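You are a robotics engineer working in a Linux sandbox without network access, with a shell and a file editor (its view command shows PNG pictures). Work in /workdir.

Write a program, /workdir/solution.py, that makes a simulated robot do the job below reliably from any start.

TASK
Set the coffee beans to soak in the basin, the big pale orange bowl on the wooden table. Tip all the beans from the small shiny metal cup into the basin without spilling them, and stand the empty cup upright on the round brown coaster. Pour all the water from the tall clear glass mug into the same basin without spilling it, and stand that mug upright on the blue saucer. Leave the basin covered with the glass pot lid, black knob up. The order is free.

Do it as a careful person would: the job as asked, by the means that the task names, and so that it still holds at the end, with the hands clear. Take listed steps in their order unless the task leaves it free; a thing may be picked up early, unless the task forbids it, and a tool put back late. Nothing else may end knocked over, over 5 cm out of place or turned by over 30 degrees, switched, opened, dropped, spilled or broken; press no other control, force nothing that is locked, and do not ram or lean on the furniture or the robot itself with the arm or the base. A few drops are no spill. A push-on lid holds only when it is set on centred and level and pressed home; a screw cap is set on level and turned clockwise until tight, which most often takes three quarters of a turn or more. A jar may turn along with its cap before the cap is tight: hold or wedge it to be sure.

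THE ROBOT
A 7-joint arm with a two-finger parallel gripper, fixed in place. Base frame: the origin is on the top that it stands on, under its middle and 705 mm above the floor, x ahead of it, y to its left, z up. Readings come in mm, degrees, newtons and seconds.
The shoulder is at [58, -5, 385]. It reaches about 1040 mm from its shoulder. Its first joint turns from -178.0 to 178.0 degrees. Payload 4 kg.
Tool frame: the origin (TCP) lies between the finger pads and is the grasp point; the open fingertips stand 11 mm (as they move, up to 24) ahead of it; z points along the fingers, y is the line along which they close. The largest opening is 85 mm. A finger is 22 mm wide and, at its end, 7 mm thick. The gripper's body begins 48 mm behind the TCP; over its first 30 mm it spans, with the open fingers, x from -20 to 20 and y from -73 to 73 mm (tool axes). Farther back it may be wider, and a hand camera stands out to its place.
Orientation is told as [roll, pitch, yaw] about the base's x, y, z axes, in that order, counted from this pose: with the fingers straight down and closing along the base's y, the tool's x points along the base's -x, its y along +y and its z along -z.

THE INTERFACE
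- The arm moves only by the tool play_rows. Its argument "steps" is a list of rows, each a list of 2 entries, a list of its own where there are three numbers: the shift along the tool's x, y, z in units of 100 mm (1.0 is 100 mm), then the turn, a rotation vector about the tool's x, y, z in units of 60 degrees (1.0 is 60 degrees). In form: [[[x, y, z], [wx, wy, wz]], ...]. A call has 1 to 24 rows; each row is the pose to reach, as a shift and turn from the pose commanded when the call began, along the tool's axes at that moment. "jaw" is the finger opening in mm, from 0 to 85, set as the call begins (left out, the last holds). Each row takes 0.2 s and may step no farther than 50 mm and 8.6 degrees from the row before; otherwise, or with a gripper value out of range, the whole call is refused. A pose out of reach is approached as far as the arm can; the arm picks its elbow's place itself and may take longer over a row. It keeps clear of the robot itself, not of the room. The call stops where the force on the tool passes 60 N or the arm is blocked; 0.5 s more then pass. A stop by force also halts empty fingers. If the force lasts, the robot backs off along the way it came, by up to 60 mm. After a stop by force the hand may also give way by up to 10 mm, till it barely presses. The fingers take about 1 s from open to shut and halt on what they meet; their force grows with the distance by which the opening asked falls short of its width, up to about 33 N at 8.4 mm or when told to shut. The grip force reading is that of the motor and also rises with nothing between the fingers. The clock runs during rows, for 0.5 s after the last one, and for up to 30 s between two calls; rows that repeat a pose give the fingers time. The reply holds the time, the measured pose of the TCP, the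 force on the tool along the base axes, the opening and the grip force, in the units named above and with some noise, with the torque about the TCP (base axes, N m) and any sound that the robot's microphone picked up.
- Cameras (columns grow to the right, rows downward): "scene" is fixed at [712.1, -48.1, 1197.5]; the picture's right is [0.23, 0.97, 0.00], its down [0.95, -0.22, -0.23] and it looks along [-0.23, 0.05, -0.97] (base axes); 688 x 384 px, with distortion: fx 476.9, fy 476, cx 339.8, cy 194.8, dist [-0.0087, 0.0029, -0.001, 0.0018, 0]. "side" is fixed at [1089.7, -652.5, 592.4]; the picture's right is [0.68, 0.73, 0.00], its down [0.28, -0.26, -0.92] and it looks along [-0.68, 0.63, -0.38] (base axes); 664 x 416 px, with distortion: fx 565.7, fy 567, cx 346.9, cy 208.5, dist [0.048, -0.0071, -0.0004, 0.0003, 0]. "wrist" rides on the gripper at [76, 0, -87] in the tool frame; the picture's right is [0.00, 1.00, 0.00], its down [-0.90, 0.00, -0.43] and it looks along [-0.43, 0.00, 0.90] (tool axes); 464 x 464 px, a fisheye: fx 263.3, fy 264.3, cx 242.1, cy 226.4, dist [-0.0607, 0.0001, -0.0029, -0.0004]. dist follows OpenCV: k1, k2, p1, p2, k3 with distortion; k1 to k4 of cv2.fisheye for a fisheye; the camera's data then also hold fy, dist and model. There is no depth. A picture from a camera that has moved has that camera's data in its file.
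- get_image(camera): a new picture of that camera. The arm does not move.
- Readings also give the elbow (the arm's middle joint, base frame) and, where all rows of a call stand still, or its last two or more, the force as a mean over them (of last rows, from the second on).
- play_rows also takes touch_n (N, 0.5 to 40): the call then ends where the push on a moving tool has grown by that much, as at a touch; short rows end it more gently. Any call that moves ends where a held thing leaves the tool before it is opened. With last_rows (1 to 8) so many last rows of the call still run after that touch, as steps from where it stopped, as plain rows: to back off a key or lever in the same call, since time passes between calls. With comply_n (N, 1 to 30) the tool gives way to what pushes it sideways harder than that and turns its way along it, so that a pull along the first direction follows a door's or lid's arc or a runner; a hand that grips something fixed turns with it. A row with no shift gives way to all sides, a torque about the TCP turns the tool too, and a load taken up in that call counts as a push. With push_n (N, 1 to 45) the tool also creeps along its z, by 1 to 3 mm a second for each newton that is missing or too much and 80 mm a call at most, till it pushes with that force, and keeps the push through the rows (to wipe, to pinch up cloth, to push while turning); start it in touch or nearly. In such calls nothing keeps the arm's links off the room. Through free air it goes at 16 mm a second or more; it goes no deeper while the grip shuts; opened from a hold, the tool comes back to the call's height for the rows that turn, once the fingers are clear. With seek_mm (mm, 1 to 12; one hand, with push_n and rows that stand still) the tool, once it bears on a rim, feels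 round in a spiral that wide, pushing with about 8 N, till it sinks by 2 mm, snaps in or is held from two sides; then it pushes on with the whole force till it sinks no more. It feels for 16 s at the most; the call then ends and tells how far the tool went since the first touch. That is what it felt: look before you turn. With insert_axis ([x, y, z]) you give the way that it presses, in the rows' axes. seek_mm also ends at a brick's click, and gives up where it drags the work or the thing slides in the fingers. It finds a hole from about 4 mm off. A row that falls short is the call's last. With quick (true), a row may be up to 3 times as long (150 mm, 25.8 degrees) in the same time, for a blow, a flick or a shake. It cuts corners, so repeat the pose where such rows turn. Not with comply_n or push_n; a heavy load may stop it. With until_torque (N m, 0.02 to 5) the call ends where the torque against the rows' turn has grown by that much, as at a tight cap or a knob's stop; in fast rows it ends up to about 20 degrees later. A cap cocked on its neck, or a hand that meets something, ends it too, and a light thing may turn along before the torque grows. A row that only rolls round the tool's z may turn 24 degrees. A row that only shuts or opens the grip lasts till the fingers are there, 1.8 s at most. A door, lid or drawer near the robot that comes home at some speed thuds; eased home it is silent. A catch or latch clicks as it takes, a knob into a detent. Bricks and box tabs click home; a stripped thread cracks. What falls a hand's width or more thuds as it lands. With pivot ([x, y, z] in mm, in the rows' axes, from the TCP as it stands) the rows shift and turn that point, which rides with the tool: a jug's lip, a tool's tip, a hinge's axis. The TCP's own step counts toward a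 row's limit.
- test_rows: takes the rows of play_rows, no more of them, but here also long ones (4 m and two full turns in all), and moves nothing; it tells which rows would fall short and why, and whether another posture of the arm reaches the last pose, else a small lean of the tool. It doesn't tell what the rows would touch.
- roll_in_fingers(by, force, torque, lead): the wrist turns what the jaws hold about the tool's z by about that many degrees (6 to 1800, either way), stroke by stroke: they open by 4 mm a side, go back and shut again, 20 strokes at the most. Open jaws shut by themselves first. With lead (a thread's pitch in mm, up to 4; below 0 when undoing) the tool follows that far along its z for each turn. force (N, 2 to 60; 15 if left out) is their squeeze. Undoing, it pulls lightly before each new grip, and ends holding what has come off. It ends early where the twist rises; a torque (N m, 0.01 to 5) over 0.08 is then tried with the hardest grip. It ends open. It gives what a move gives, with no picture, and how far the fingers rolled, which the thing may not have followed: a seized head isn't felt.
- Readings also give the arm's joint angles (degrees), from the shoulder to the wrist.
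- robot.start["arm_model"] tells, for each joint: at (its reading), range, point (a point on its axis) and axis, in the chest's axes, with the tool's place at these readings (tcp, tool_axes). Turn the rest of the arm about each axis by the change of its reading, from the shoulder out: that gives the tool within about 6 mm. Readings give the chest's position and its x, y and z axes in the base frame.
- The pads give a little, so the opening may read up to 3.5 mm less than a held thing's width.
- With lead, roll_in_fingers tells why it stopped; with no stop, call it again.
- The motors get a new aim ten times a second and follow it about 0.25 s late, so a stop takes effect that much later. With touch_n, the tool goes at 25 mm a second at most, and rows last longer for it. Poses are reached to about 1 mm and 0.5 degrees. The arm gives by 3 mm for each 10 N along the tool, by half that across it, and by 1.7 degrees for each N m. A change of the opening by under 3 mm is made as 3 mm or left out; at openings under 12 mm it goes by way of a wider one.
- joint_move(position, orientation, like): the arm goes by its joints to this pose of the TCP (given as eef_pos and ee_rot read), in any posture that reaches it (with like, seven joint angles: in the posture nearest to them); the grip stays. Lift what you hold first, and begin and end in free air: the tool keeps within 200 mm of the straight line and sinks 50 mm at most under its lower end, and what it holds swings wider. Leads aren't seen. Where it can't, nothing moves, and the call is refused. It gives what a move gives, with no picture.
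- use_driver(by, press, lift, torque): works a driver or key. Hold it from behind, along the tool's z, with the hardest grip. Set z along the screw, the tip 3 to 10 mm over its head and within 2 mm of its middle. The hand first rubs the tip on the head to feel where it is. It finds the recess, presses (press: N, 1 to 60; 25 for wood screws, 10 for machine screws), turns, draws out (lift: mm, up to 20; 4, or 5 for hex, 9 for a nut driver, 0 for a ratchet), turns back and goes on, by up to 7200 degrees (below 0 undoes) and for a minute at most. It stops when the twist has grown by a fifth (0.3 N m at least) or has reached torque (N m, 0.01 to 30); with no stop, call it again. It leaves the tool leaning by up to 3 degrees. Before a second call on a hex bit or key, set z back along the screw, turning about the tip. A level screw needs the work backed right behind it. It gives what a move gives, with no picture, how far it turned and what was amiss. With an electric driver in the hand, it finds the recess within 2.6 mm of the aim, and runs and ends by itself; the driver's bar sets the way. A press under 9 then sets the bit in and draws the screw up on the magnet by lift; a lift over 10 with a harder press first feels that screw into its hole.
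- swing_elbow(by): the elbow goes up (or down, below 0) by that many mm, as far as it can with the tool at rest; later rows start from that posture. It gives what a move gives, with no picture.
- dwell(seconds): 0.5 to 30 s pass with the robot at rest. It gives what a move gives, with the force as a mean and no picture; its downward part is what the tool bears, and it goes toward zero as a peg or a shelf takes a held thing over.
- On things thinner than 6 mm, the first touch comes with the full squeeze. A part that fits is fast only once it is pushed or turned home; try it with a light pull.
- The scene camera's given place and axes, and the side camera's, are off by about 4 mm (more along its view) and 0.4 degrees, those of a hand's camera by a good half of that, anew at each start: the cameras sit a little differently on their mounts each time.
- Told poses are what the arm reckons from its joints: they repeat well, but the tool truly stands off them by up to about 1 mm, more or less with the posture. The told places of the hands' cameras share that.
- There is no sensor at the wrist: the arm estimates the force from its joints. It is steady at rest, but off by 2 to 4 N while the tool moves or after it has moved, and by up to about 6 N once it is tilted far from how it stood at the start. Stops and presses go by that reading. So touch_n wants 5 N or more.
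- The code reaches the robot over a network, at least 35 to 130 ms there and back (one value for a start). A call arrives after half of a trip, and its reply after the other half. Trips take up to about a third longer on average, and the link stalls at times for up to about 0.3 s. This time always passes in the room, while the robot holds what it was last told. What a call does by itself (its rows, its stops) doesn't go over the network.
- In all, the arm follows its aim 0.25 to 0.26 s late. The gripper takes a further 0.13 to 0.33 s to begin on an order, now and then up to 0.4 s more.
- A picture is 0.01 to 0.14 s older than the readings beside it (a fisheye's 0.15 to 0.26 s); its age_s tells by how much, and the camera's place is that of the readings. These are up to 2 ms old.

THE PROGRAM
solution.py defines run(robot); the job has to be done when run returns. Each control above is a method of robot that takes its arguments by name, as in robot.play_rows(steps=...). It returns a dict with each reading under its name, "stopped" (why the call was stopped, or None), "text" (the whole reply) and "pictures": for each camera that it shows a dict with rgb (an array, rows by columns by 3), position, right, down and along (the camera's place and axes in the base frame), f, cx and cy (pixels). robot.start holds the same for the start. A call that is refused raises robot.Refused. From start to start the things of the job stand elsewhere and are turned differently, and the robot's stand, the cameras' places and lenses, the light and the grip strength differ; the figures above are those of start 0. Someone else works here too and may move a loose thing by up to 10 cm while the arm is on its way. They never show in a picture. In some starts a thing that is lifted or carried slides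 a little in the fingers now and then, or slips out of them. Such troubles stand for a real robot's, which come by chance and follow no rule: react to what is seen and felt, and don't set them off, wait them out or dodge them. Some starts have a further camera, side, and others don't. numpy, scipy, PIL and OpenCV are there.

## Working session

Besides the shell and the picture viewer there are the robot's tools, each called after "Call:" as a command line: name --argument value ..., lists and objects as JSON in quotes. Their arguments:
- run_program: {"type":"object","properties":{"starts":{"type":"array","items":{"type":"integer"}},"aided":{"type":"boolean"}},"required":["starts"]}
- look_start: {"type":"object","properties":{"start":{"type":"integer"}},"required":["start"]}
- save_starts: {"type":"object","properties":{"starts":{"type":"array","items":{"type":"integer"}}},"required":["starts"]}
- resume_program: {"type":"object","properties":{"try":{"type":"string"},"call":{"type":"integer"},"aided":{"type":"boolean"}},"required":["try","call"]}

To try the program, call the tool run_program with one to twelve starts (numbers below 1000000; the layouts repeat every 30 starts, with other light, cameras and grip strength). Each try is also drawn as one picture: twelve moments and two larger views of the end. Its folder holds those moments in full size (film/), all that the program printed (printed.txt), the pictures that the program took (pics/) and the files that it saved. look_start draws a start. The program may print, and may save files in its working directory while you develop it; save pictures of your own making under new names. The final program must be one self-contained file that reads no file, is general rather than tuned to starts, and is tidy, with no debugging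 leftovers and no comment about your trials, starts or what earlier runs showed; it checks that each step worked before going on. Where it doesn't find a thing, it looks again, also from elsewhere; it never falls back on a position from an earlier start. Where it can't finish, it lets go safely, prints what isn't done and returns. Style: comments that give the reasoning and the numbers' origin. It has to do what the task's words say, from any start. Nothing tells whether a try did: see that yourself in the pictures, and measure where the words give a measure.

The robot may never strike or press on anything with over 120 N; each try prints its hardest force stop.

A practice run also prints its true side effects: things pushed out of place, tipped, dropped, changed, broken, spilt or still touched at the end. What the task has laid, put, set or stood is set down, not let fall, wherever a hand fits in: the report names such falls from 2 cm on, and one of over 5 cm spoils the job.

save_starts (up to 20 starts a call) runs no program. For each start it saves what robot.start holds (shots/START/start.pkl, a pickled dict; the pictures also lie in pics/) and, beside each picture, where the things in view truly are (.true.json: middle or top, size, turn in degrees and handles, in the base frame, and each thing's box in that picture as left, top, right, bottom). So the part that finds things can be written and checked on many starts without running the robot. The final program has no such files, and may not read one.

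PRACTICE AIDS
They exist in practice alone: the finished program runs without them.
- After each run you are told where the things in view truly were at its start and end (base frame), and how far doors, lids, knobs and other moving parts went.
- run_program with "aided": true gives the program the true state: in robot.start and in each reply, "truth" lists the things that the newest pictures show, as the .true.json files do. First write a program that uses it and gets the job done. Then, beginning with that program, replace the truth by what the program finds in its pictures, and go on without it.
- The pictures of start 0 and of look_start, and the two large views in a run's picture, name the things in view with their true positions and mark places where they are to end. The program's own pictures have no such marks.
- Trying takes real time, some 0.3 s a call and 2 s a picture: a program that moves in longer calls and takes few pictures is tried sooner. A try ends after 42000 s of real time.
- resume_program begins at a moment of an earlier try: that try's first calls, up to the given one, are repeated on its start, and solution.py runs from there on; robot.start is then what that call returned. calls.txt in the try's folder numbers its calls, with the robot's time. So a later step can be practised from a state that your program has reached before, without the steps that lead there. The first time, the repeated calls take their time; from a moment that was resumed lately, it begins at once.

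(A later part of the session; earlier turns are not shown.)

Call:
run_program --starts '[1,38,14,49,60,33]' --aided true

```text
start 1: the program ran to its end; ended at 431 s after 205 calls; force stops 0; side effects: none; picture: runs/010_start1/film.png
truly, at the start (base frame, mm): cup of coffee beans middle [455.0, 104.0, 35.0], turned -27.0 degrees; popcorn bowl middle [457.0, -252.0, 43.0], turned 131.0 degrees; cork coaster middle [398.0, -35.0, 3.0], turned -114.0 degrees; glass mug middle [484.0, -778.0, 75.0], turned 127.0 degrees; saucer middle [209.0, -682.0, 8.0], turned -140.0 degrees; glass pot lid middle [150.0, -300.0, 28.0], turned -90.0 degrees
truly, at the end (base frame, mm): cup of coffee beans middle [397.0, -37.0, 41.0], turned -56.0 degrees; popcorn bowl middle [457.0, -253.0, 43.0], turned 131.0 degrees; cork coaster middle [398.0, -35.0, 3.0], turned -114.0 degrees; glass mug middle [191.0, -701.0, 82.0], turned -164.0 degrees; saucer middle [209.0, -682.0, 8.0], turned -140.0 degrees; glass pot lid middle [456.0, -252.0, 114.0], turned -90.0 degrees
truly, parts that move: coffee mill drawer slides from 0 (shut) to 75 (open) mm: 0 at the start, 0 to 0 on the way, 0 at the end; coffee mill crank turns from 0 (shut) to 360 (open) degrees: 0 at the start, 0 to 0 on the way, 0 at the end
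.4 -28.6] tilt 0 / 0  
    [176] 385.7 play_ put_on_target [ 459.1 -285.   220.2] F[ 0.3 -0.2 -1.4] gap 85.1 0.1  
    [178] 387.0 play_ put_on_target [ 459.1 -300.2  209.4] F[-1.   1.  -0.1] gap 85.1 0.0  
  locate lid on_target score 0.91 ok True err [0.4 3.3] lateral 0.4
  locate basin on_target score 0.67 ok True err [ 1.4 -3.4] lateral 1.4
The lid stands off the middle of the basin.
  stock {'saucer': 2, 'lid': 3, 'cup': 2, 'basin': 3, 'coaster': 0, 'mug': 5} missing set() unsure set()
  GRASP [(0.6, 'lid', 65, 57, None, -150), (0.6, 'lid', 65, 57, None, 75)]
    [181] 392.8 joint joint_leg [ 768.6 -199.3  443.3] F[-0.3 -1.2 -0.3] gap 85.1 0.0  
    [182] 396.9 joint joint_leg [ 741.  -405.   659.1] F[-0.7 -1.4  0.4] gap 85.1 0.1  
    [183] 401.3 joint joint_leg [ 574.6 -536.6  442. ] F[-0.2 -2.4  1. ] gap 85.1 0.1  
    [184] 405.4 joint joint_leg [ 504.1 -218.9  203.4] F[-0.9 -1.3  1. ] gap 85.1 0.1  
  locate lid grasp score 0.82 ok True err [-2.  -0.1] lateral 0.9
    [186] 406.8 play_ grasp [ 488.4 -232.   213.1] F[-1.   0.4 -0.2] gap 85.1 0.1  
    [188] 411.1 play_ grasp [ 457.  -248.8  136.1] F[-1.8  0.4  1.3] gap 85.1 0.1  
    [189] 414.0 play_ grasp [ 457.5 -249.2  136.1] F[-1.8  0.9  0.8] gap 41.1 24.4  
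  camera error -0.66
    [190] 415.8 play_ pick_up [ 456.6 -249.1  166.2] F[-1.7 -0.5 -3.2] gap 41.1 24.6 rel [ -1.7  -0.3 -22.2] tilt 0 / 0  
    [193] 417.2 play_ put_on_target [ 458.9 -256.6  177.8] F[-1.9  0.  -3.1] gap 41.1 24.4 rel [ -1.7  -0.8 -21.8] tilt 0 / 0  
  locate basin locate_past_load score 0.79 ok True err [-2.8 -0.3] lateral 1.1
    [196] 418.8 play_ lower [ 453.8 -253.3  165.9] F[-1.5  0.2 -2. ] gap 41.1 24.8 rel [ -1.7  -0.6 -21.9] tilt 0 / 0  
    [197] 422.7 play_ lower [ 454.8 -253.1  136.5] F[-1.4 -0.1 -2.1] gap 41.1 24.5 rel [ -1.5  -0.4 -22.5] tilt 0 / 0 stopped in row 17: the force on the tool changed by as much as was ask 
    [198] 425.5 play_ lower [ 454.1 -253.1  136.5] F[-1.1 -0.9 -0.3] gap 84.7 0.0 rel [ -2.2   0.1 -22.5] tilt 0 / 0  
    [199] 427.6 play_ put_on_target [ 486.3 -234.8  213.5] F[-0.6  1.1  0.3] gap 84.7 0.0  
    [201] 428.9 play_ put_on_target [ 498.3 -227.2  203.8] F[-2.2  0.1  0.8] gap 84.7 0.1  
  locate lid on_target score 0.84 ok True err [-1.4  1.2] lateral 1.8
  locate basin on_target score 0.65 ok True err [-23.    0.6] lateral 11.9
  OVERRIDE basin
    [203] 430.8 play_ recover [ 498.  -227.2  260.8] F[-1.5  0.5 -0.3] gap 84.7 0.1  
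Done.
END sim 430.8 calls 203 real 3404 cpu 40

start 38: the program ran to its end; ended at 237 s after 121 calls; force stops 0; side effects: none; picture: runs/010_start38/film.png
truly, at the start (base frame, mm): cup of coffee beans middle [384.0, 344.0, 35.0], turned -168.0 degrees; popcorn bowl middle [554.0, -1.0, 43.0], turned 138.0 degrees; cork coaster middle [250.0, 216.0, 3.0], turned -87.0 degrees; glass mug middle [838.0, -135.0, 75.0], turned -136.0 degrees; saucer middle [603.0, -405.0, 8.0], turned -153.0 degrees; glass pot lid middle [354.0, -141.0, 28.0], turned -45.0 degrees
truly, at the end (base frame, mm): cup of coffee beans middle [247.0, 214.0, 41.0], turned -151.0 degrees; popcorn bowl middle [554.0, -1.0, 43.0], turned 138.0 degrees; cork coaster middle [250.0, 216.0, 3.0], turned -87.0 degrees; glass mug middle [587.0, -409.0, 80.0], turned -172.0 degrees; saucer middle [603.0, -405.0, 8.0], turned -153.0 degrees; glass pot lid middle [553.0, 0.0, 114.0], turned -46.0 degrees
d', 65, 57, None, 120), (0.5, 'lid', 65, 57, None, 120)]
    [95] 199.2 joint <genexpr> [ 376.5 -183.8  124.7] F[ 1.6  0.4 -0.7] gap 85.1 0.0  
  locate lid grasp score 0.77 ok True err [-2.7  3.3] lateral -0.7
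Looking again: the lid has been moved.
    [97] 201.4 play_ recover [ 376.7 -183.7  125. ] F[ 1.5  0.4 -0.7] gap 85.1 0.0  
    [98] 203.6 play_ recover [ 391.3 -210.4  188.5] F[-0.2 -0.1 -2.4] gap 85.1 0.1  
    [99] 205.2 play_ recover [ 391.8 -209.2  260.2] F[ 0.7 -0.7 -1.7] gap 85.1 0.1  
  stock {'saucer': 3, 'lid': 4, 'cup': 4, 'basin': 0, 'coaster': 0, 'mug': 4} missing set() unsure set()
  GRASP [(0.5, 'lid', 65, 57, None, 105), (0.5, 'lid', 65, 57, None, 105)]
    [101] 207.9 joint <genexpr> [ 394.5 -270.8  125.2] F[ 0.8  0.7 -1.4] gap 85.1 0.1  
  locate lid grasp score 0.91 ok True err [-1.8  3. ] lateral -0.9
    [103] 209.2 play_ grasp [ 391.7 -255.5  133.9] F[ 1.1 -0.2 -1.8] gap 85.1 0.0  
    [105] 213.5 play_ grasp [ 382.5 -220.9   56.8] F[ 1.8 -0.6 -1.1] gap 85.1 0.0  
    [106] 216.5 play_ grasp [ 382.5 -221.1   56.9] F[ 0.  -1.4 -1.2] gap 41.3 31.5  
  camera error -1.49
    [107] 218.3 play_ pick_up [ 382.  -221.2   87. ] F[ 0.6 -1.4 -7.2] gap 41.3 31.0 rel [ -3.1  -0.2 -29. ] tilt 0 / 0  
    [110] 221.9 play_ put_on_target [554.8  -1.2 176.9] F[ 0.5 -0.7 -4.8] gap 41.3 31.6 rel [ -3.1  -0.4 -28.9] tilt 0 / 0  
  locate basin locate_past_load score 0.71 ok True err [-2.3  4. ] lateral -1.1
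    [113] 223.5 play_ lower [552.2   3.3 166.1] F[ 0.  -0.8 -4.1] gap 41.3 31.5 rel [ -2.5  -0.2 -29.1] tilt 0 / 0  
    [114] 226.9 play_ lower [552.2   2.3 142.7] F[ 0.4 -0.2 -2.6] gap 41.3 31.2 rel [ -2.5  -0.2 -28.7] tilt 0 / 0 stopped in row 14: the force on the tool changed by as much as was ask 
    [115] 228.2 play_ lower [552.3   2.6 142.7] F[ 1.  -0.4 -3.2] gap 41.3 31.5 rel [ -2.7   0.  -28.7] tilt 0 / 0 stopped in row 4: the force on the tool changed by as much as was aske 
    [116] 231.0 play_ lower [551.9   2.1 142.8] F[ 0.1 -0.5 -2.1] gap 85.1 0.1 rel [ -2.2  -0.5 -28.8] tilt 0 / 0  
    [117] 233.2 play_ put_on_target [561.4 -32.6 219.7] F[ 0.9  0.2 -2.1] gap 85.1 0.0  
    [119] 234.7 play_ put_on_target [565.2 -48.  210.1] F[-0.3  0.  -0.9] gap 85.1 0.1  
  locate lid on_target score 0.94 ok True err [-1.9  3.6] lateral -0.9
  locate basin on_target score 0.73 ok True err [-2.1  3.7] lateral -1.1
    [121] 236.6 play_ recover [564.7 -48.  261.5] F[ 1.6 -1.1 -3. ] gap 85.1 0.0  
Done.
END sim 236.6 calls 121 real 2835 cpu 24

start 14: the program ran to its end; ended at 266 s after 126 calls; force stops 0; side effects: none; picture: runs/010_start14/film.png
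truly, at the start (base frame, mm): cup of coffee beans middle [397.0, -211.0, 35.0], turned -14.0 degrees; popcorn bowl middle [478.0, -372.0, 43.0], turned -174.0 degrees; cork coaster middle [432.0, 74.0, 3.0], turned -24.0 degrees; glass mug middle [461.0, -570.0, 75.0], turned -114.0 degrees; saucer middle [77.0, -705.0, 8.0], turned -49.0 degrees; glass pot lid middle [150.0, -350.0, 28.0], turned -90.0 degrees
truly, at the end (base frame, mm): cup of coffee beans middle [434.0, 78.0, 41.0], turned -15.0 degrees; popcorn bowl middle [478.0, -372.0, 43.0], turned -174.0 degrees; cork coaster middle [432.0, 74.0, 3.0], turned -24.0 degrees; glass mug middle [67.0, -720.0, 80.0], turned -124.0 degrees; saucer middle [77.0, -705.0, 8.0], turned -49.0 degrees; glass pot lid middle [479.0, -372.0, 114.0], turned -90.0 degrees
truly, parts that move: coffee mill drawer slides from 0 (shut) to 75 (open) mm: 0 at the start, 0 to 0 on the way, 0 at the end
ver [ 141.6 -376.1  121. ] F[ 0.2  1.5 -0.4] gap 85.1 0.0  
    [100] 220.6 play_ recover [ 141.8 -375.9  260.6] F[-0.4  1.1  0.8] gap 85.1 0.0  
  stock {'saucer': 4, 'lid': 2, 'cup': 3, 'basin': 5, 'coaster': 0, 'mug': 1} missing set() unsure set()
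  GRASP [(0.6, 'lid', 65, 57, None, 45), (0.6, 'lid', 65, 57, None, 60)]
    [102] 224.8 joint joint_leg [ 220.6 -647.7  264.3] F[ 0.4  3.3 -1.4] gap 85.1 0.0  
    [103] 227.8 joint joint_leg [  78.8 -771.4  340.7] F[ 1.5  1.6 -1.4] gap 85.1 0.0  
    [104] 230.8 joint joint_leg [  -6.8 -634.3  298.9] F[-0.7  0.9 -0.6] gap 85.1 0.1  
    [105] 233.8 joint joint_leg [ 113.  -384.2  380.2] F[1.6 1.1 0.9] gap 85.1 0.1  
    [106] 236.3 joint <genexpr> [ 112.7 -384.3  124.6] F[ 1.1  2.3 -2.7] gap 85.1 0.2  
  locate lid grasp score 0.89 ok True err [1.1 0.8] lateral 0.2
    [108] 237.7 play_ grasp [ 125.5 -374.5  134.1] F[0.4 0.7 0. ] gap 85.1 0.1  
    [110] 242.1 play_ grasp [ 151.4 -348.6   57. ] F[ 0.1  1.1 -0.7] gap 85.1 0.1  
    [111] 244.9 play_ grasp [ 151.3 -348.9   57.1] F[ 0.2  2.  -0.8] gap 41.2 22.6  
  camera error 0.69
    [112] 246.7 play_ pick_up [ 150.8 -348.8   87.1] F[-0.1  2.2 -4.9] gap 41.2 22.7 rel [ -2.2   0.3 -29.1] tilt 0 / 0  
    [115] 250.8 play_ put_on_target [ 482.  -368.2  178. ] F[-0.6  1.4 -3.1] gap 41.2 23.0 rel [ -1.3   0.1 -29. ] tilt 0 / 0  
  locate basin locate_past_load score 0.73 ok True err [2.1 0.9] lateral 0.8
    [118] 252.3 play_ lower [ 480.1 -370.8  165.6] F[ 0.4  1.  -4.3] gap 41.2 22.8 rel [ -1.6  -0.1 -28.6] tilt 0 / 0  
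    [119] 255.8 play_ lower [ 480.1 -371.   143.3] F[ 1.4  0.2 -3.8] gap 41.2 23.5 rel [ -1.5  -0.  -29.3] tilt 0 / 0 stopped in row 14: the force on the tool changed by as much as was ask 
    [120] 257.2 play_ lower [ 480.3 -371.1  143.3] F[ 1.3  0.2 -3.8] gap 41.2 23.0 rel [ -1.6   0.2 -29.3] tilt 0 / 0 stopped in row 4: the force on the tool changed by as much as was aske 
    [121] 260.0 play_ lower [ 479.8 -371.4  143.4] F[ 1.9  0.8 -1.2] gap 85.1 0.2 rel [ -1.    0.1 -29.4] tilt 0 / 0  
    [122] 262.2 play_ put_on_target [ 454.6 -396.4  220.6] F[-1.6  2.2 -1.1] gap 85.1 0.0  
    [124] 263.5 play_ put_on_target [ 442.6 -408.3  211. ] F[-0.3  0.9  1.3] gap 85.1 0.0  
  locate lid on_target score 0.90 ok True err [0.4 2.2] lateral -1.2
  locate basin on_target score 0.66 ok True err [-1.1  1. ] lateral -1.5
    [126] 265.5 play_ recover [ 442.9 -408.4  260.4] F[-1.4  1.   0.1] gap 85.1 0.0  
Done.
END sim 265.5 calls 126 real 3130 cpu 24

start 49: the program ran to its end; ended at 340 s after 169 calls; force stops 0; side effects: none; picture: runs/010_start49/film.png
truly, at the start (base frame, mm): cup of coffee beans middle [446.0, -60.0, 35.0], turned 127.0 degrees; popcorn bowl middle [459.0, -370.0, 43.0], turned 84.0 degrees; cork coaster middle [488.0, 47.0, 3.0], turned -91.0 degrees; glass mug middle [348.0, -564.0, 75.0], turned -17.0 degrees; saucer middle [414.0, -721.0, 8.0], turned 176.0 degrees; glass pot lid middle [270.0, -124.0, 28.0], turned -86.0 degrees
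truly, at the end (base frame, mm): cup of coffee beans middle [489.0, 47.0, 41.0], turned 144.0 degrees; popcorn bowl middle [459.0, -370.0, 43.0], turned 84.0 degrees; cork coaster middle [488.0, 47.0, 3.0], turned -91.0 degrees; glass mug middle [419.0, -740.0, 80.0], turned -74.0 degrees; saucer middle [414.0, -721.0, 8.0], turned 176.0 degrees; glass pot lid middle [268.0, -130.0, 28.0], turned -85.0 degrees
int <genexpr> [ 317.8 -142.4  125.2] F[-0.1  0.6  1.7] gap 85.2 0.0  
  locate lid grasp score 0.92 ok True err [-0.9 -0.8] lateral -1.0
    [143] 288.9 play_ grasp [ 302.3 -140.   134.3] F[-0.5  0.9  2.1] gap 85.2 0.1  
    [145] 293.2 play_ grasp [ 266.3 -129.1   56.5] F[-0.6  1.2  1.5] gap 85.2 0.0  
    [146] 295.9 play_ grasp [ 266.8 -128.8   56.7] F[-0.7  1.3  1.4] gap 41.6 20.7  
Looking again: the fingers missed the lid.
    [147] 298.7 play_ recover [ 266.8 -128.7   56.7] F[-0.3  0.9  1.7] gap 84.8 0.1  
    [148] 300.8 play_ recover [ 295.8 -136.6  120.2] F[0.3 1.2 0.6] gap 84.8 0.0  
    [149] 303.0 play_ recover [ 295.8 -136.5  260.3] F[1.1 0.7 0.6] gap 84.8 0.2  
  stock {'saucer': 1, 'lid': 1, 'cup': 1, 'basin': 0, 'coaster': 0, 'mug': 2} missing set() unsure set()
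  GRASP [(1.1, 'lid', 65, 57, None, 165), (1.2, 'lid', 65, 57, None, 165)]
    [151] 305.7 joint <genexpr> [ 317.5 -143.   124.8] F[0.6 0.5 0.8] gap 84.8 0.1  
  locate lid grasp score 0.92 ok True err [-1.4 -0.9] lateral -1.2
    [153] 307.0 play_ grasp [ 301.3 -139.5  134.1] F[ 0.4 -0.4  1.4] gap 84.8 0.1  
    [155] 311.3 play_ grasp [ 266.6 -130.1   56.9] F[-0.2  0.6  1.2] gap 84.8 0.0  
    [156] 314.0 play_ grasp [ 266.8 -129.8   57. ] F[-0.9  1.   0.9] gap 41.6 20.5  
Looking again: the fingers missed the lid.
    [157] 316.9 play_ recover [ 266.9 -129.8   56.9] F[-0.6  0.8  1.1] gap 84.8 0.0  
    [158] 319.1 play_ recover [ 294.7 -137.9  120.4] F[0.9 0.6 1.4] gap 84.8 0.1  
    [159] 321.3 play_ recover [ 295.4 -137.9  260.8] F[0.6 1.  0.8] gap 84.8 0.1  
  stock {'saucer': 1, 'lid': 1, 'cup': 1, 'basin': 0, 'coaster': 0, 'mug': 2} missing set() unsure set()
  GRASP [(1.1, 'lid', 65, 57, None, 165), (1.2, 'lid', 65, 57, None, 165)]
    [161] 323.9 joint <genexpr> [ 317.4 -143.7  124.3] F[-0.9  2.   1.5] gap 84.8 0.1  
  locate lid grasp score 0.92 ok True err [-0.7 -0.8] lateral -0.9
    [163] 325.2 play_ grasp [ 301.9 -140.2  135. ] F[-0.7  1.4  0.1] gap 84.8 0.1  
    [165] 329.4 play_ grasp [ 266.8 -130.    57.1] F[0.4 1.4 2.7] gap 84.8 0.1  
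    [166] 332.5 play_ grasp [ 267. -130.   57.] F[-1.   1.   3.2] gap 41.6 21.0  
Looking again: the fingers missed the lid.
    [167] 335.4 play_ recover [ 267.  -129.9   57. ] F[-0.8  1.3  2.6] gap 85.2 0.2  
    [168] 337.6 play_ recover [ 295.6 -137.6  120.3] F[0.4 0.4 1.5] gap 85.2 0.1  
    [169] 339.7 play_ recover [ 296.3 -138.2  260.7] F[-0.4  0.3  1.2] gap 85.2 0.1  
Not done: lid
END sim 339.7 calls 169 real 4562 cpu 35

start 60: the program ran to its end; ended at 347 s after 168 calls; force stops 0; side effects: none; picture: runs/010_start60/film.png
truly, at the start (base frame, mm): cup of coffee beans middle [771.0, 96.0, 35.0], turned 61.0 degrees; popcorn bowl middle [554.0, -18.0, 43.0], turned -60.0 degrees; cork coaster middle [636.0, 383.0, 3.0], turned -62.0 degrees; glass mug middle [174.0, -263.0, 75.0], turned 176.0 degrees; saucer middle [386.0, -147.0, 8.0], turned 52.0 degrees; glass pot lid middle [354.0, 141.0, 28.0], turned -135.0 degrees
truly, at the end (base frame, mm): cup of coffee beans middle [632.0, 378.0, 41.0], turned 133.0 degrees; popcorn bowl middle [554.0, -18.0, 43.0], turned -60.0 degrees; cork coaster middle [636.0, 383.0, 3.0], turned -62.0 degrees; glass mug middle [376.0, -165.0, 80.0], turned -120.0 degrees; saucer middle [386.0, -147.0, 8.0], turned 52.0 degrees; glass pot lid middle [264.0, 133.0, 28.0], turned -137.0 degrees
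truly, parts that move: coffee mill drawer slides from 0 (shut) to 75 (open) mm: 0 at the start, 0 to 0 on the way, 0 at the end; coffee mill crank turns from 0 (shut) to 360 (open) degrees: 0 at the start, 0 to 0 on the way, 0 at the end
.2 0.1  
    [141] 288.1 play_ grasp [263.2 135.3  56.8] F[ 0.1 -3.   1.9] gap 85.2 0.0  
    [142] 291.1 play_ grasp [262.7 135.7  57.1] F[-1.2 -3.5  1.1] gap 41.6 36.1  
Looking again: the fingers missed the lid.
    [143] 294.0 play_ recover [262.7 135.7  57.1] F[-0.8 -3.6  0.8] gap 85.2 0.0  
    [144] 296.2 play_ recover [278.3 161.1 120.3] F[-1.1 -2.8  1. ] gap 85.2 0.1  
    [145] 298.4 play_ recover [277.4 161.5 260.5] F[-0.5 -2.6  0.9] gap 85.2 0.2  
  stock {'saucer': 1, 'lid': 1, 'cup': 1, 'basin': 0, 'coaster': 0, 'mug': 0} missing set() unsure set()
  GRASP [(1.2, 'lid', 65, 57, None, -135), (1.2, 'lid', 65, 57, None, -135)]
    [147] 301.4 joint <genexpr> [383.3 259.3 432.8] F[ 1.  -0.6  0.5] gap 85.2 0.1  
    [148] 305.6 joint travel [567.9 467.1 599.2] F[0.1 7.8 0.5] gap 85.2 0.1  
    [149] 309.7 joint travel [482.6 264.6 437.7] F[2.6 1.7 3. ] gap 85.2 0.0  
    [150] 312.2 joint <genexpr> [299.9 172.5 124.6] F[-1.  -3.   1.5] gap 85.2 0.0  
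  locate lid grasp score 0.93 ok True err [ 2.4 -0. ] lateral -1.7
    [152] 313.6 play_ grasp [290.  160.  133.8] F[ 0.2 -2.   0.3] gap 85.2 0.1  
    [154] 318.0 play_ grasp [264.3 134.9  57.3] F[-0.8 -3.2  2.3] gap 85.2 0.1  
    [155] 321.0 play_ grasp [264.2 135.7  57.4] F[-1.1 -3.7  1.5] gap 41.6 35.4  
Looking again: the fingers missed the lid.
    [156] 323.9 play_ recover [264.2 135.6  57.4] F[-1.1 -4.2  1.7] gap 84.8 0.0  
    [157] 326.1 play_ recover [285.5 156.8 121.1] F[-0.2 -2.7  0.9] gap 84.8 0.1  
    [158] 328.3 play_ recover [285.8 156.1 260.6] F[-0.6 -2.8  0.7] gap 84.8 0.1  
  stock {'saucer': 1, 'lid': 1, 'cup': 1, 'basin': 0, 'coaster': 0, 'mug': 0} missing set() unsure set()
  GRASP [(1.1, 'lid', 65, 57, None, -135), (1.2, 'lid', 65, 57, None, -135)]
    [160] 331.1 joint <genexpr> [301.1 172.2 125.2] F[ 0.2 -3.4  0.8] gap 84.8 0.0  
  locate lid grasp score 0.93 ok True err [2.1 0.6] lateral -1.0
    [162] 332.5 play_ grasp [290.4 159.7 134.2] F[-0.6 -2.8  0.9] gap 84.8 0.1  
    [164] 336.9 play_ grasp [265.  135.1  56.5] F[-1.7 -2.3  1.6] gap 84.8 0.1  
    [165] 339.9 play_ grasp [265.1 135.1  56.5] F[ 1.2 -3.   3.3] gap 41.6 36.3  
Looking again: the fingers missed the lid.
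    [166] 342.8 play_ recover [265.  135.1  56.5] F[ 0.4 -3.   0.5] gap 85.2 0.0  
    [167] 345.1 play_ recover [286.2 155.5 120. ] F[ 0.6 -3.9  0.2] gap 85.2 0.1  
    [168] 347.4 play_ recover [286.4 155.7 260. ] F[ 0.  -2.8  0.1] gap 85.2 0.2  
Not done: lid
END sim 347.4 calls 168 real 5043 cpu 38

start 33: the program ran to its end; ended at 213 s after 103 calls; force stops 0; side effects: none; picture: runs/010_start33/film.png
truly, at the start (base frame, mm): cup of coffee beans middle [407.0, -69.0, 35.0], turned -138.0 degrees; popcorn bowl middle [468.0, -240.0, 43.0], turned -179.0 degrees; cork coaster middle [261.0, -139.0, 3.0], turned 161.0 degrees; glass mug middle [516.0, -743.0, 75.0], turned 19.0 degrees; saucer middle [227.0, -690.0, 8.0], turned -131.0 degrees; glass pot lid middle [150.0, -350.0, 28.0], turned -90.0 degrees
truly, at the end (base frame, mm): cup of coffee beans middle [262.0, -138.0, 41.0], turned 177.0 degrees; popcorn bowl middle [468.0, -240.0, 43.0], turned -179.0 degrees; cork coaster middle [261.0, -139.0, 3.0], turned 161.0 degrees; glass mug middle [242.0, -702.0, 80.0], turned -38.0 degrees; saucer middle [227.0, -690.0, 8.0], turned -131.0 degrees; glass pot lid middle [467.0, -241.0, 114.0], turned -90.0 degrees
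  
    [77] 167.5 play_ put_on_target [ 226.5 -677.8  219.2] F[-1.4 -0.3 -1. ] gap 85.1 0.0  
  locate mug on_target score 0.92 ok True err [ 1.2 -0.7] lateral -1.2
  locate saucer on_target score 0.93 ok True err [ 1.8 -4.2] lateral -1.8
  stock {'saucer': 4, 'cup': 2, 'basin': 6, 'coaster': 0, 'mug': 1, 'lid': 21} missing set() unsure set()
  GRASP [(0.6, 'lid', 65, 57, None, 105), (0.6, 'lid', 65, 57, None, 90)]
    [80] 171.8 joint <genexpr> [ 240.1 -697.4  746. ] F[ 0.3 -2.4 -0.5] gap 85.1 0.0  
    [81] 177.3 joint travel [ 347.2 -645.5  795.1] F[-1.  -3.5  0.5] gap 85.1 0.0  
    [82] 181.9 joint travel [ 205.  -526.9  512. ] F[ 0.3 -2.   0.1] gap 85.1 0.1  
    [83] 184.7 joint <genexpr> [ 143.5 -392.3  124.7] F[-0.3 -1.4  0. ] gap 85.1 0.0  
  locate lid grasp score 0.91 ok True err [-2.9  1.1] lateral -2.5
    [85] 186.0 play_ grasp [ 157.  -383.9  134.7] F[-2.1 -0.7 -1.3] gap 85.1 0.1  
    [87] 190.4 play_ grasp [ 146.7 -348.9   56.8] F[-0.2 -1.1 -0.2] gap 85.1 0.0  
    [88] 193.2 play_ grasp [ 147.1 -348.7   56.7] F[-1.7  0.   0. ] gap 41.4 19.4  
  camera error 0.62
    [89] 195.0 play_ pick_up [ 147.2 -349.1   86.6] F[-1.1 -0.6 -5.7] gap 41.4 19.6 rel [ -2.   -0.1 -28.6] tilt 0 / 0  
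    [92] 198.8 play_ put_on_target [ 466.7 -245.1  176.7] F[-1.  -1.4 -5.3] gap 41.4 19.7 rel [ -1.9   0.2 -28.7] tilt 0 / 0  
  locate basin locate_past_load score 0.73 ok True err [-2.   1.1] lateral -1.7
    [95] 200.4 play_ lower [ 466.  -239.7  166.3] F[-0.6 -0.2 -3.3] gap 41.4 19.2 rel [ -1.5  -0.6 -28.3] tilt 0 / 0  
    [96] 203.8 play_ lower [ 466.3 -239.8  142.7] F[-1.   0.  -3.3] gap 41.4 19.6 rel [ -1.3  -0.3 -28.7] tilt 0 / 0 stopped in row 14: the force on the tool changed by as much as was ask 
    [97] 205.2 play_ lower [ 466.5 -239.8  142.7] F[-1.1 -0.2 -3.7] gap 41.4 19.9 rel [ -1.3  -0.1 -28.7] tilt 0 / 0 stopped in row 4: the force on the tool changed by as much as was aske 
    [98] 207.9 play_ lower [ 465.6 -239.7  142.9] F[-0.8 -0.3 -0.1] gap 85.1 0.0 rel [ -1.6  -1.  -28.9] tilt 0 / 0  
    [99] 210.1 play_ put_on_target [ 475.2 -274.2  219.6] F[-0.8  0.5 -2.6] gap 85.1 0.1  
    [101] 211.4 play_ put_on_target [ 479.4 -290.1  210.7] F[-2.2  0.  -1. ] gap 85.1 0.0  
  locate lid on_target score 0.90 ok True err [-3.1  0.7] lateral -2.8
  locate basin on_target score 0.69 ok True err [-2.8  0.7] lateral -2.6
    [103] 213.3 play_ recover [ 479.5 -289.7  260.5] F[-1.7 -0.3 -3.1] gap 85.1 0.0  
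Done.
END sim 213.3 calls 103 real 763 cpu 20
```

```bash
ls /workdir/runs
```

```text
003_start0
004_start0
005_start2
006_start4
010_start1
010_start14
010_start33
010_start38
010_start49
010_start60
```

```bash
cd /workdir; for s in 1 38 14 49 60 33; do echo "=== $s"; grep -v "^    \[[0-9]*\] [0-9]" runs/010_start$s/printed.txt | grep -v "^  stock\|camera error" | cut -c1-170 | sed 's/locate //; s/ ok True//; s/locate_past_load/past/' | head -48; done
```

```text
=== 1
  mug inspect score 0.90 err [-1.3  2.6] lateral -0.1
  handle 10.0 err -117
  OVERRIDE handle
  GRASP [(5.8, 'cup', 35, 42, None, -75), (5.8, 'cup', 35, 42, None, -90)]
Looking again: the arm refused a move (it found no way there; nothing moved).
  GRASP [(5.8, 'cup', 35, 42, None, -75), (5.8, 'cup', 35, 42, None, -90)]
  cup grasp score 0.98 err [1.1 1.1] lateral -1.3
  basin past score 0.53 err [-3.4 -4.2] lateral 3.4
  coaster past score 0.00 ok False err [-138.2 -151.7] lateral 94.7
  coaster past score 0.87 err [-0.8 -0.7] lateral 0.6
  cup on_target score 0.93 err [0.8 1.9] lateral -0.3
  coaster on_target score 0.05 ok False err [ -99.9 -109.1] lateral 68.1
  OVERRIDE coaster
  GRASP [(8.0, 'mug', 40, 142, -150.0, -83, np.float64(50.0)), (8.7, 'mug', 40, 142, -160.0, -73, np.float64(40.0))]
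  mug grasp score 0.89 err [-1.3  2.1] lateral 1.1
  handle -14.0 err -141
  OVERRIDE handle
  GRASP [(5.3, 'mug', 40, 142, -120.0, -423, np.float64(30.0)), (5.9, 'mug', 40, 142, -130.0, -413, np.float64(20.0))]
  mug grasp score 0.88 err [-2.2  0.6] lateral 1.7
  handle -10.0 err 174
  OVERRIDE handle
  GRASP [(7.7, 'mug', 18, 92, -70.0, -443), (8.0, 'mug', 18, 76, -70.0, -443)]
  mug grasp score 0.89 err [-1.8  1.2] lateral 1.7
  handle -16.0 err 138
  OVERRIDE handle
Looking again: the mug has been moved.
  mug inspect score 0.91 err [-1.6  1.1] lateral 0.8
  handle -152.0 err 2
  GRASP [(7.7, 'mug', 18, 92, -70.0, -82), (7.8, 'mug', 18, 92, -80.0, -72)]
  mug grasp score 0.89 err [-2.3  0.5] lateral 2.2
  handle -152.0 err 2
Looking again: the mug has been moved.
  mug inspect score 0.90 err [-2.4  1.3] lateral 1.4
  handle -152.0 err 2
  GRASP [(7.7, 'mug', 18, 92, -70.0, -82), (7.8, 'mug', 18, 92, -80.0, -72)]
  mug grasp score 0.89 err [-2.2 -0. ] lateral 2.2
  handle -152.0 err 2
Looking again: the mug has been moved.
  mug inspect score 0.90 err [-1.7  1.2] lateral 0.9
  handle -152.0 err 2
  GRASP [(7.7, 'mug', 18, 92, -70.0, -82), (7.8, 'mug', 18, 92, -80.0, -72)]
  mug grasp score 0.89 err [-2.6 -0.7] lateral 2.7
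  handle -8.0 err 146
  OVERRIDE handle
Looking again: the mug has been moved.
  mug inspect score 0.89 err [-1.6  0.9] lateral 1.0
  handle -154.0 err 0
  GRASP [(7.7, 'mug', 18, 92, -70.0, -84), (8.0, 'mug', 18, 76, -70.0, -84)]
=== 38
  basin inspect score 0.90 err [-6.4  1.9] lateral -4.6
Looking again: the lid is not where it was.
  lid inspect score 0.89 err [-5.1  1.9] lateral -3.5
  mug inspect score 0.84 err [-2.2  5.3] lateral -5.7
  handle -134.0 err 2
  GRASP [(5.2, 'cup', 35, 42, None, 120), (5.3, 'cup', 35, 42, None, 135)]
  cup grasp score 0.98 err [-5.   2.4] lateral -3.1
  basin past score 0.90 err [0.3 9.3] lateral -2.2
  OVERRIDE basin
  coaster past score 0.00 ok False err [-136.7 -137.6] lateral -194.0
  coaster past score 0.87 err [-5.7  0.6] lateral -0.9
solution.py:1298: RuntimeWarning: invalid value encountered in arccos
  x=f" rel {rel} tilt {t['tilt']} / {np.degrees(np.arccos(A[2,2])):.0f}"
  cup on_target score 0.94 err [-3.2  2.7] lateral -0.4
  coaster on_target score 0.15 ok False err [-137.8   67.6] lateral -49.5
  OVERRIDE coaster
  GRASP [(7.7, 'mug', 18, 92, -80.0, -54), (8.1, 'mug', 18, 76, -80.0, -54)]
  mug grasp score 0.86 err [-2.4 -1.3] lateral 2.7
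  handle -134.0 err 2
  basin past score 0.28 ok False err [-0.1 -5.9] lateral 1.6
  OVERRIDE basin
  saucer past score 0.01 ok False err [ -7.7 -12.3] lateral 7.7
  OVERRIDE saucer
  mug on_target score 0.91 err [-4.1  0.6] lateral 4.1
  saucer on_target score 0.93 err [-1.  -3.2] lateral 1.0
  GRASP [(0.5, 'lid', 65, 57, None, 120), (0.5, 'lid', 65, 57, None, 120)]
  lid grasp score 0.90 err [-3.2  2.2] lateral -1.7
    [89] TRUTH lid moved during play_rows [354.0, -141.0, 28.0] -> [384.0, -224.0, 28.0] yaw -45.0 -46.0 tilt 0
Looking again: the fingers missed the lid.
  GRASP [(0.5, 'lid', 65, 57, None, 120), (0.5, 'lid', 65, 57, None, 120)]
  lid grasp score 0.77 err [-2.7  3.3] lateral -0.7
Looking again: the lid has been moved.
  GRASP [(0.5, 'lid', 65, 57, None, 105), (0.5, 'lid', 65, 57, None, 105)]
  lid grasp score 0.91 err [-1.8  3. ] lateral -0.9
  basin past score 0.71 err [-2.3  4. ] lateral -1.1
  lid on_target score 0.94 err [-1.9  3.6] lateral -0.9
  basin on_target score 0.73 err [-2.1  3.7] lateral -1.1
Done.
END sim 236.6 calls 121 real 2835 cpu 24
=== 14
  mug inspect score 0.88 err [ 1.5 -1.1] lateral 1.7
  handle -116.0 err -2
  GRASP [(5.1, 'cup', 35, 42, None, -105), (5.2, 'cup', 35, 42, None, -120)]
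  cup grasp score 0.97 err [-1.9 -4.2] lateral 0.7
  basin past score 0.11 ok False err [ -1.7 -15.2] lateral -9.7
  OVERRIDE basin
  coaster past score 0.00 ok False err [-135.1 -119.7] lateral 99.9
  coaster past score 0.79 err [ 0.6 -7.6] lateral 1.4
  OVERRIDE coaster
  cup on_target score 0.93 err [-0.6 -3.6] lateral -0.4
  coaster on_target score 0.06 ok False err [-97.8  31.8] lateral 102.7
  OVERRIDE coaster
  GRASP [(3.2, 'mug', 40, 142, -20.0, -96, np.float64(80.0)), (3.2, 'mug', 40, 142, -10.0, -106, np.float64(80.0))]
  mug grasp score 0.88 err [-1.3 -4. ] lateral 0.9
  handle -114.0 err 0
  GRASP [(7.2, 'mug', 18, 92, -50.0, 14), (7.3, 'mug', 18, 92, -40.0, 4)]
  mug grasp score 0.79 err [0.9 1.4] lateral -1.2
  handle -34.0 err 0
  basin past score 0.54 err [3.6 4. ] lateral -0.3
  saucer past score 0.33 ok False err [ 3.6 -5.2] lateral -2.1
  OVERRIDE saucer
  mug on_target score 0.93 err [-0.2 -1.1] lateral 0.5
  saucer on_target score 0.95 err [ 0.5 -4. ] lateral 0.5
  GRASP [(0.6, 'lid', 65, 57, None, 75), (0.6, 'lid', 65, 57, None, 75)]
  lid grasp score 0.90 err [-0.5  2.3] lateral -1.1
Looking again: the fingers missed the lid.
  GRASP [(0.6, 'lid', 65, 57, None, 45), (0.6, 'lid', 65, 57, None, 60)]
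  lid grasp score 0.89 err [1.1 0.8] lateral 0.2
  basin past score 0.73 err [2.1 0.9] lateral 0.8
  lid on_target score 0.90 err [0.4 2.2] lateral -1.2
  basin on_target score 0.66 err [-1.1  1. ] lateral -1.5
Done.
END sim 265.5 calls 126 real 3130 cpu 24
=== 49
  mug inspect score 0.85 err [ 2.4 -1.1] lateral -2.2
  handle -18.0 err -1
  GRASP [(5.7, 'cup', 35, 42, None, -120), (5.9, 'cup', 35, 42, None, -105)]
  cup grasp score 0.98 err [ 0.8 -1.1] lateral -1.2
  basin past score 0.72 err [-4.  -2.7] lateral 1.0
  coaster past score 0.00 ok False err [-145.3 -139.2] lateral 103.7
  coaster past score 0.86 err [1.1 0.1] lateral -1.1
  cup on_target score 0.94 err [ 1.2 -0.9] lateral -1.4
  coaster on_target score 0.37 ok False err [-105.3   20.1] lateral 106.9
  OVERRIDE coaster
  GRASP [(6.8, 'mug', 18, 92, 10.0, -28), (6.8, 'mug', 18, 92, 0.0, -18)]
  mug grasp score 0.84 err [1.  2.6] lateral -2.8
  handle -20.0 err -3
Looking again: the mug has been moved.
  mug inspect score 0.86 err [1.8 1.3] lateral -1.3
  handle -18.0 err -1
  GRASP [(6.8, 'mug', 18, 92, 0.0, -18), (6.8, 'mug', 18, 92, 10.0, -28)]
  mug grasp score 0.83 err [1.4 3.5] lateral -3.8
  handle -20.0 err -3
  basin past score 0.38 ok False err [ -23.7 -132.6] lateral -46.2
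  OVERRIDE basin
  saucer past score 0.09 ok False err [  0.1 -15.7] lateral 4.1
  OVERRIDE saucer
  mug on_target score 0.89 err [-0.9  1.9] lateral 0.4
  saucer on_target score 0.94 err [-0.4 -1. ] lateral 0.6
  GRASP [(1.6, 'lid', 65, 57, None, 165), (1.6, 'lid', 65, 57, None, 135)]
  lid grasp score 0.92 err [-1.1 -0.5] lateral -0.8
Looking again: the fingers missed the lid.
  GRASP [(1.0, 'lid', 65, 57, None, 165), (1.1, 'lid', 65, 57, None, 165)]
  lid grasp score 0.92 err [-1.6 -0.3] lateral -0.7
Looking again: the fingers missed the lid.
  GRASP [(1.0, 'lid', 65, 57, None, 165), (1.1, 'lid', 65, 57, None, 165)]
  lid grasp score 0.92 err [-0.2 -1.2] lateral -1.2
Looking again: the fingers missed the lid.
  GRASP [(1.0, 'lid', 65, 57, None, 165), (1.1, 'lid', 65, 57, None, 165)]
  lid grasp score 0.92 err [-0.6 -1.2] lateral -1.3
Looking again: the fingers missed the lid.
  GRASP [(1.0, 'lid', 65, 57, None, 165), (1.1, 'lid', 65, 57, None, 165)]
  lid grasp score 0.92 err [-1.5 -1.1] lateral -1.5
Looking again: the fingers missed the lid.
  GRASP [(1.1, 'lid', 65, 57, None, 165), (1.1, 'lid', 65, 57, None, 165)]
  lid grasp score 0.92 err [-0.9 -0.8] lateral -1.0
Looking again: the fingers missed the lid.
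  GRASP [(1.1, 'lid', 65, 57, None, 165), (1.2, 'lid', 65, 57, None, 165)]
  lid grasp score 0.92 err [-1.4 -0.9] lateral -1.2
Looking again: the fingers missed the lid.
  GRASP [(1.1, 'lid', 65, 57, None, 165), (1.2, 'lid', 65, 57, None, 165)]
  lid grasp score 0.92 err [-0.7 -0.8] lateral -0.9
=== 60
  mug inspect score 0.40 ok False err [785.5 383.7] lateral -725.6
Looking again: the mug is not where it was.
Looking again: the mug is not where it was.
Looking again: the mug is not where it was.
  mug inspect score 0.33 ok False err [244.3  -5.7] lateral -244.3
Looking again: the mug is not where it was.
  mug inspect score 0.37 ok False err [843.1 443.4] lateral -443.2
Looking again: the mug is not where it was.
  mug inspect score 0.85 err [ 4.  -0.5] lateral -0.5
  handle 178.0 err 2
  GRASP [(5.6, 'cup', 25, 42, None, -45), (5.9, 'cup', 35, 42, None, -45)]
  cup grasp score 0.98 err [-1.1 -1.9] lateral 2.1
  basin past score 0.20 ok False err [15.2  0.4] lateral -13.4
  OVERRIDE basin
  coaster past score 0.00 ok False err [-138.6 -134.7] lateral 47.8
  coaster past score 0.90 err [-4.  -3.6] lateral -1.7
  cup on_target score 0.94 err [-0.2 -1.1] lateral 0.8
  coaster on_target score 0.26 ok False err [ 17.  119.6] lateral -95.1
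  OVERRIDE coaster
  GRASP [(5.9, 'mug', 18, 92, -30.0, 208), (6.1, 'mug', 18, 92, -20.0, 198)]
  mug grasp score 0.85 err [1.7 0.5] lateral -0.4
  handle 178.0 err 2
  basin past score 0.13 ok False err [134.5 -70.9] lateral -80.4
  OVERRIDE basin
  saucer past score 0.08 ok False err [ -8.9 -16. ] lateral 8.8
  OVERRIDE saucer
  mug on_target score 0.92 err [0.3 0.7] lateral -0.3
  saucer on_target score 0.93 err [ 0.8 -1. ] lateral -0.8
  GRASP [(0.9, 'lid', 65, 57, None, -120), (1.0, 'lid', 65, 57, None, -120)]
  lid grasp score 0.90 err [1.1 0.6] lateral -0.6
Looking again: the fingers missed the lid.
  GRASP [(0.9, 'lid', 65, 57, None, -120), (1.0, 'lid', 65, 57, None, -120)]
  lid grasp score 0.91 err [2.  0.9] lateral -1.2
Looking again: the fingers missed the lid.
  GRASP [(0.9, 'lid', 65, 57, None, -120), (0.9, 'lid', 65, 57, None, -105)]
  lid grasp score 0.90 err [1.6 0.6] lateral -1.1
Looking again: the fingers missed the lid.
  GRASP [(0.9, 'lid', 65, 57, None, -120), (0.9, 'lid', 65, 57, None, -105)]
  lid grasp score 0.90 err [1.7 0.1] lateral -1.4
Looking again: the fingers missed the lid.
  GRASP [(0.9, 'lid', 65, 57, None, -120), (0.9, 'lid', 65, 57, None, -105)]
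    [127] TRUTH lid moved during joint_move [359.0, 138.0, 28.0] -> [328.0, 137.0, 28.0] yaw -135.0 -136.0 tilt 0
    [128] TRUTH lid moved during get_image [328.0, 137.0, 28.0] -> [284.0, 136.0, 28.0] yaw -136.0 -137.0 tilt 0
  lid grasp score 0.91 err [72.4  2.5] lateral -61.5
  OVERRIDE lid
Looking again: the lid has been moved.
    [129] TRUTH lid moved during play_rows [284.0, 136.0, 28.0] -> [262.0, 136.0, 28.0] yaw -137.0 -137.0 tilt 0
  GRASP [(1.0, 'lid', 65, 57, None, -120), (1.0, 'lid', 65, 57, None, -135)]
=== 33
  mug inspect score 0.85 err [ 0.6 -0. ] lateral -0.5
  handle 18.0 err -1
  GRASP [(5.1, 'cup', 35, 42, None, -105), (5.1, 'cup', 35, 42, None, -120)]
  cup grasp score 0.97 err [-0.9 -2.6] lateral 0.2
  basin past score 0.84 err [-1.5 -4.1] lateral 0.4
  coaster past score 0.00 ok False err [-154.  -127.2] lateral -32.7
  coaster past score 0.82 err [-1.2 -0.2] lateral -0.3
  cup on_target score 0.91 err [-2.  -1.3] lateral -0.1
  coaster on_target score 0.14 ok False err [-136.2  -57.2] lateral 18.3
  OVERRIDE coaster
  GRASP [(5.9, 'mug', 18, 76, 50.0, -32), (6.2, 'mug', 18, 76, 60.0, -42)]
  mug grasp score 0.85 err [3.  1.4] lateral -2.8
  handle 18.0 err -1
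  basin past score 0.55 err [-1.4 -6. ] lateral -0.2
  saucer past score 0.19 ok False err [ 1.  -5.6] lateral -1.1
  OVERRIDE saucer
solution.py:1298: RuntimeWarning: invalid value encountered in arccos
  x=f" rel {rel} tilt {t['tilt']} / {np.degrees(np.arccos(A[2,2])):.0f}"
  mug on_target score 0.92 err [ 1.2 -0.7] lateral -1.2
  saucer on_target score 0.93 err [ 1.8 -4.2] lateral -1.8
  GRASP [(0.6, 'lid', 65, 57, None, 105), (0.6, 'lid', 65, 57, None, 90)]
  lid grasp score 0.91 err [-2.9  1.1] lateral -2.5
  basin past score 0.73 err [-2.   1.1] lateral -1.7
  lid on_target score 0.90 err [-3.1  0.7] lateral -2.8
  basin on_target score 0.69 err [-2.8  0.7] lateral -2.6
Done.
END sim 213.3 calls 103 real 763 cpu 20
```

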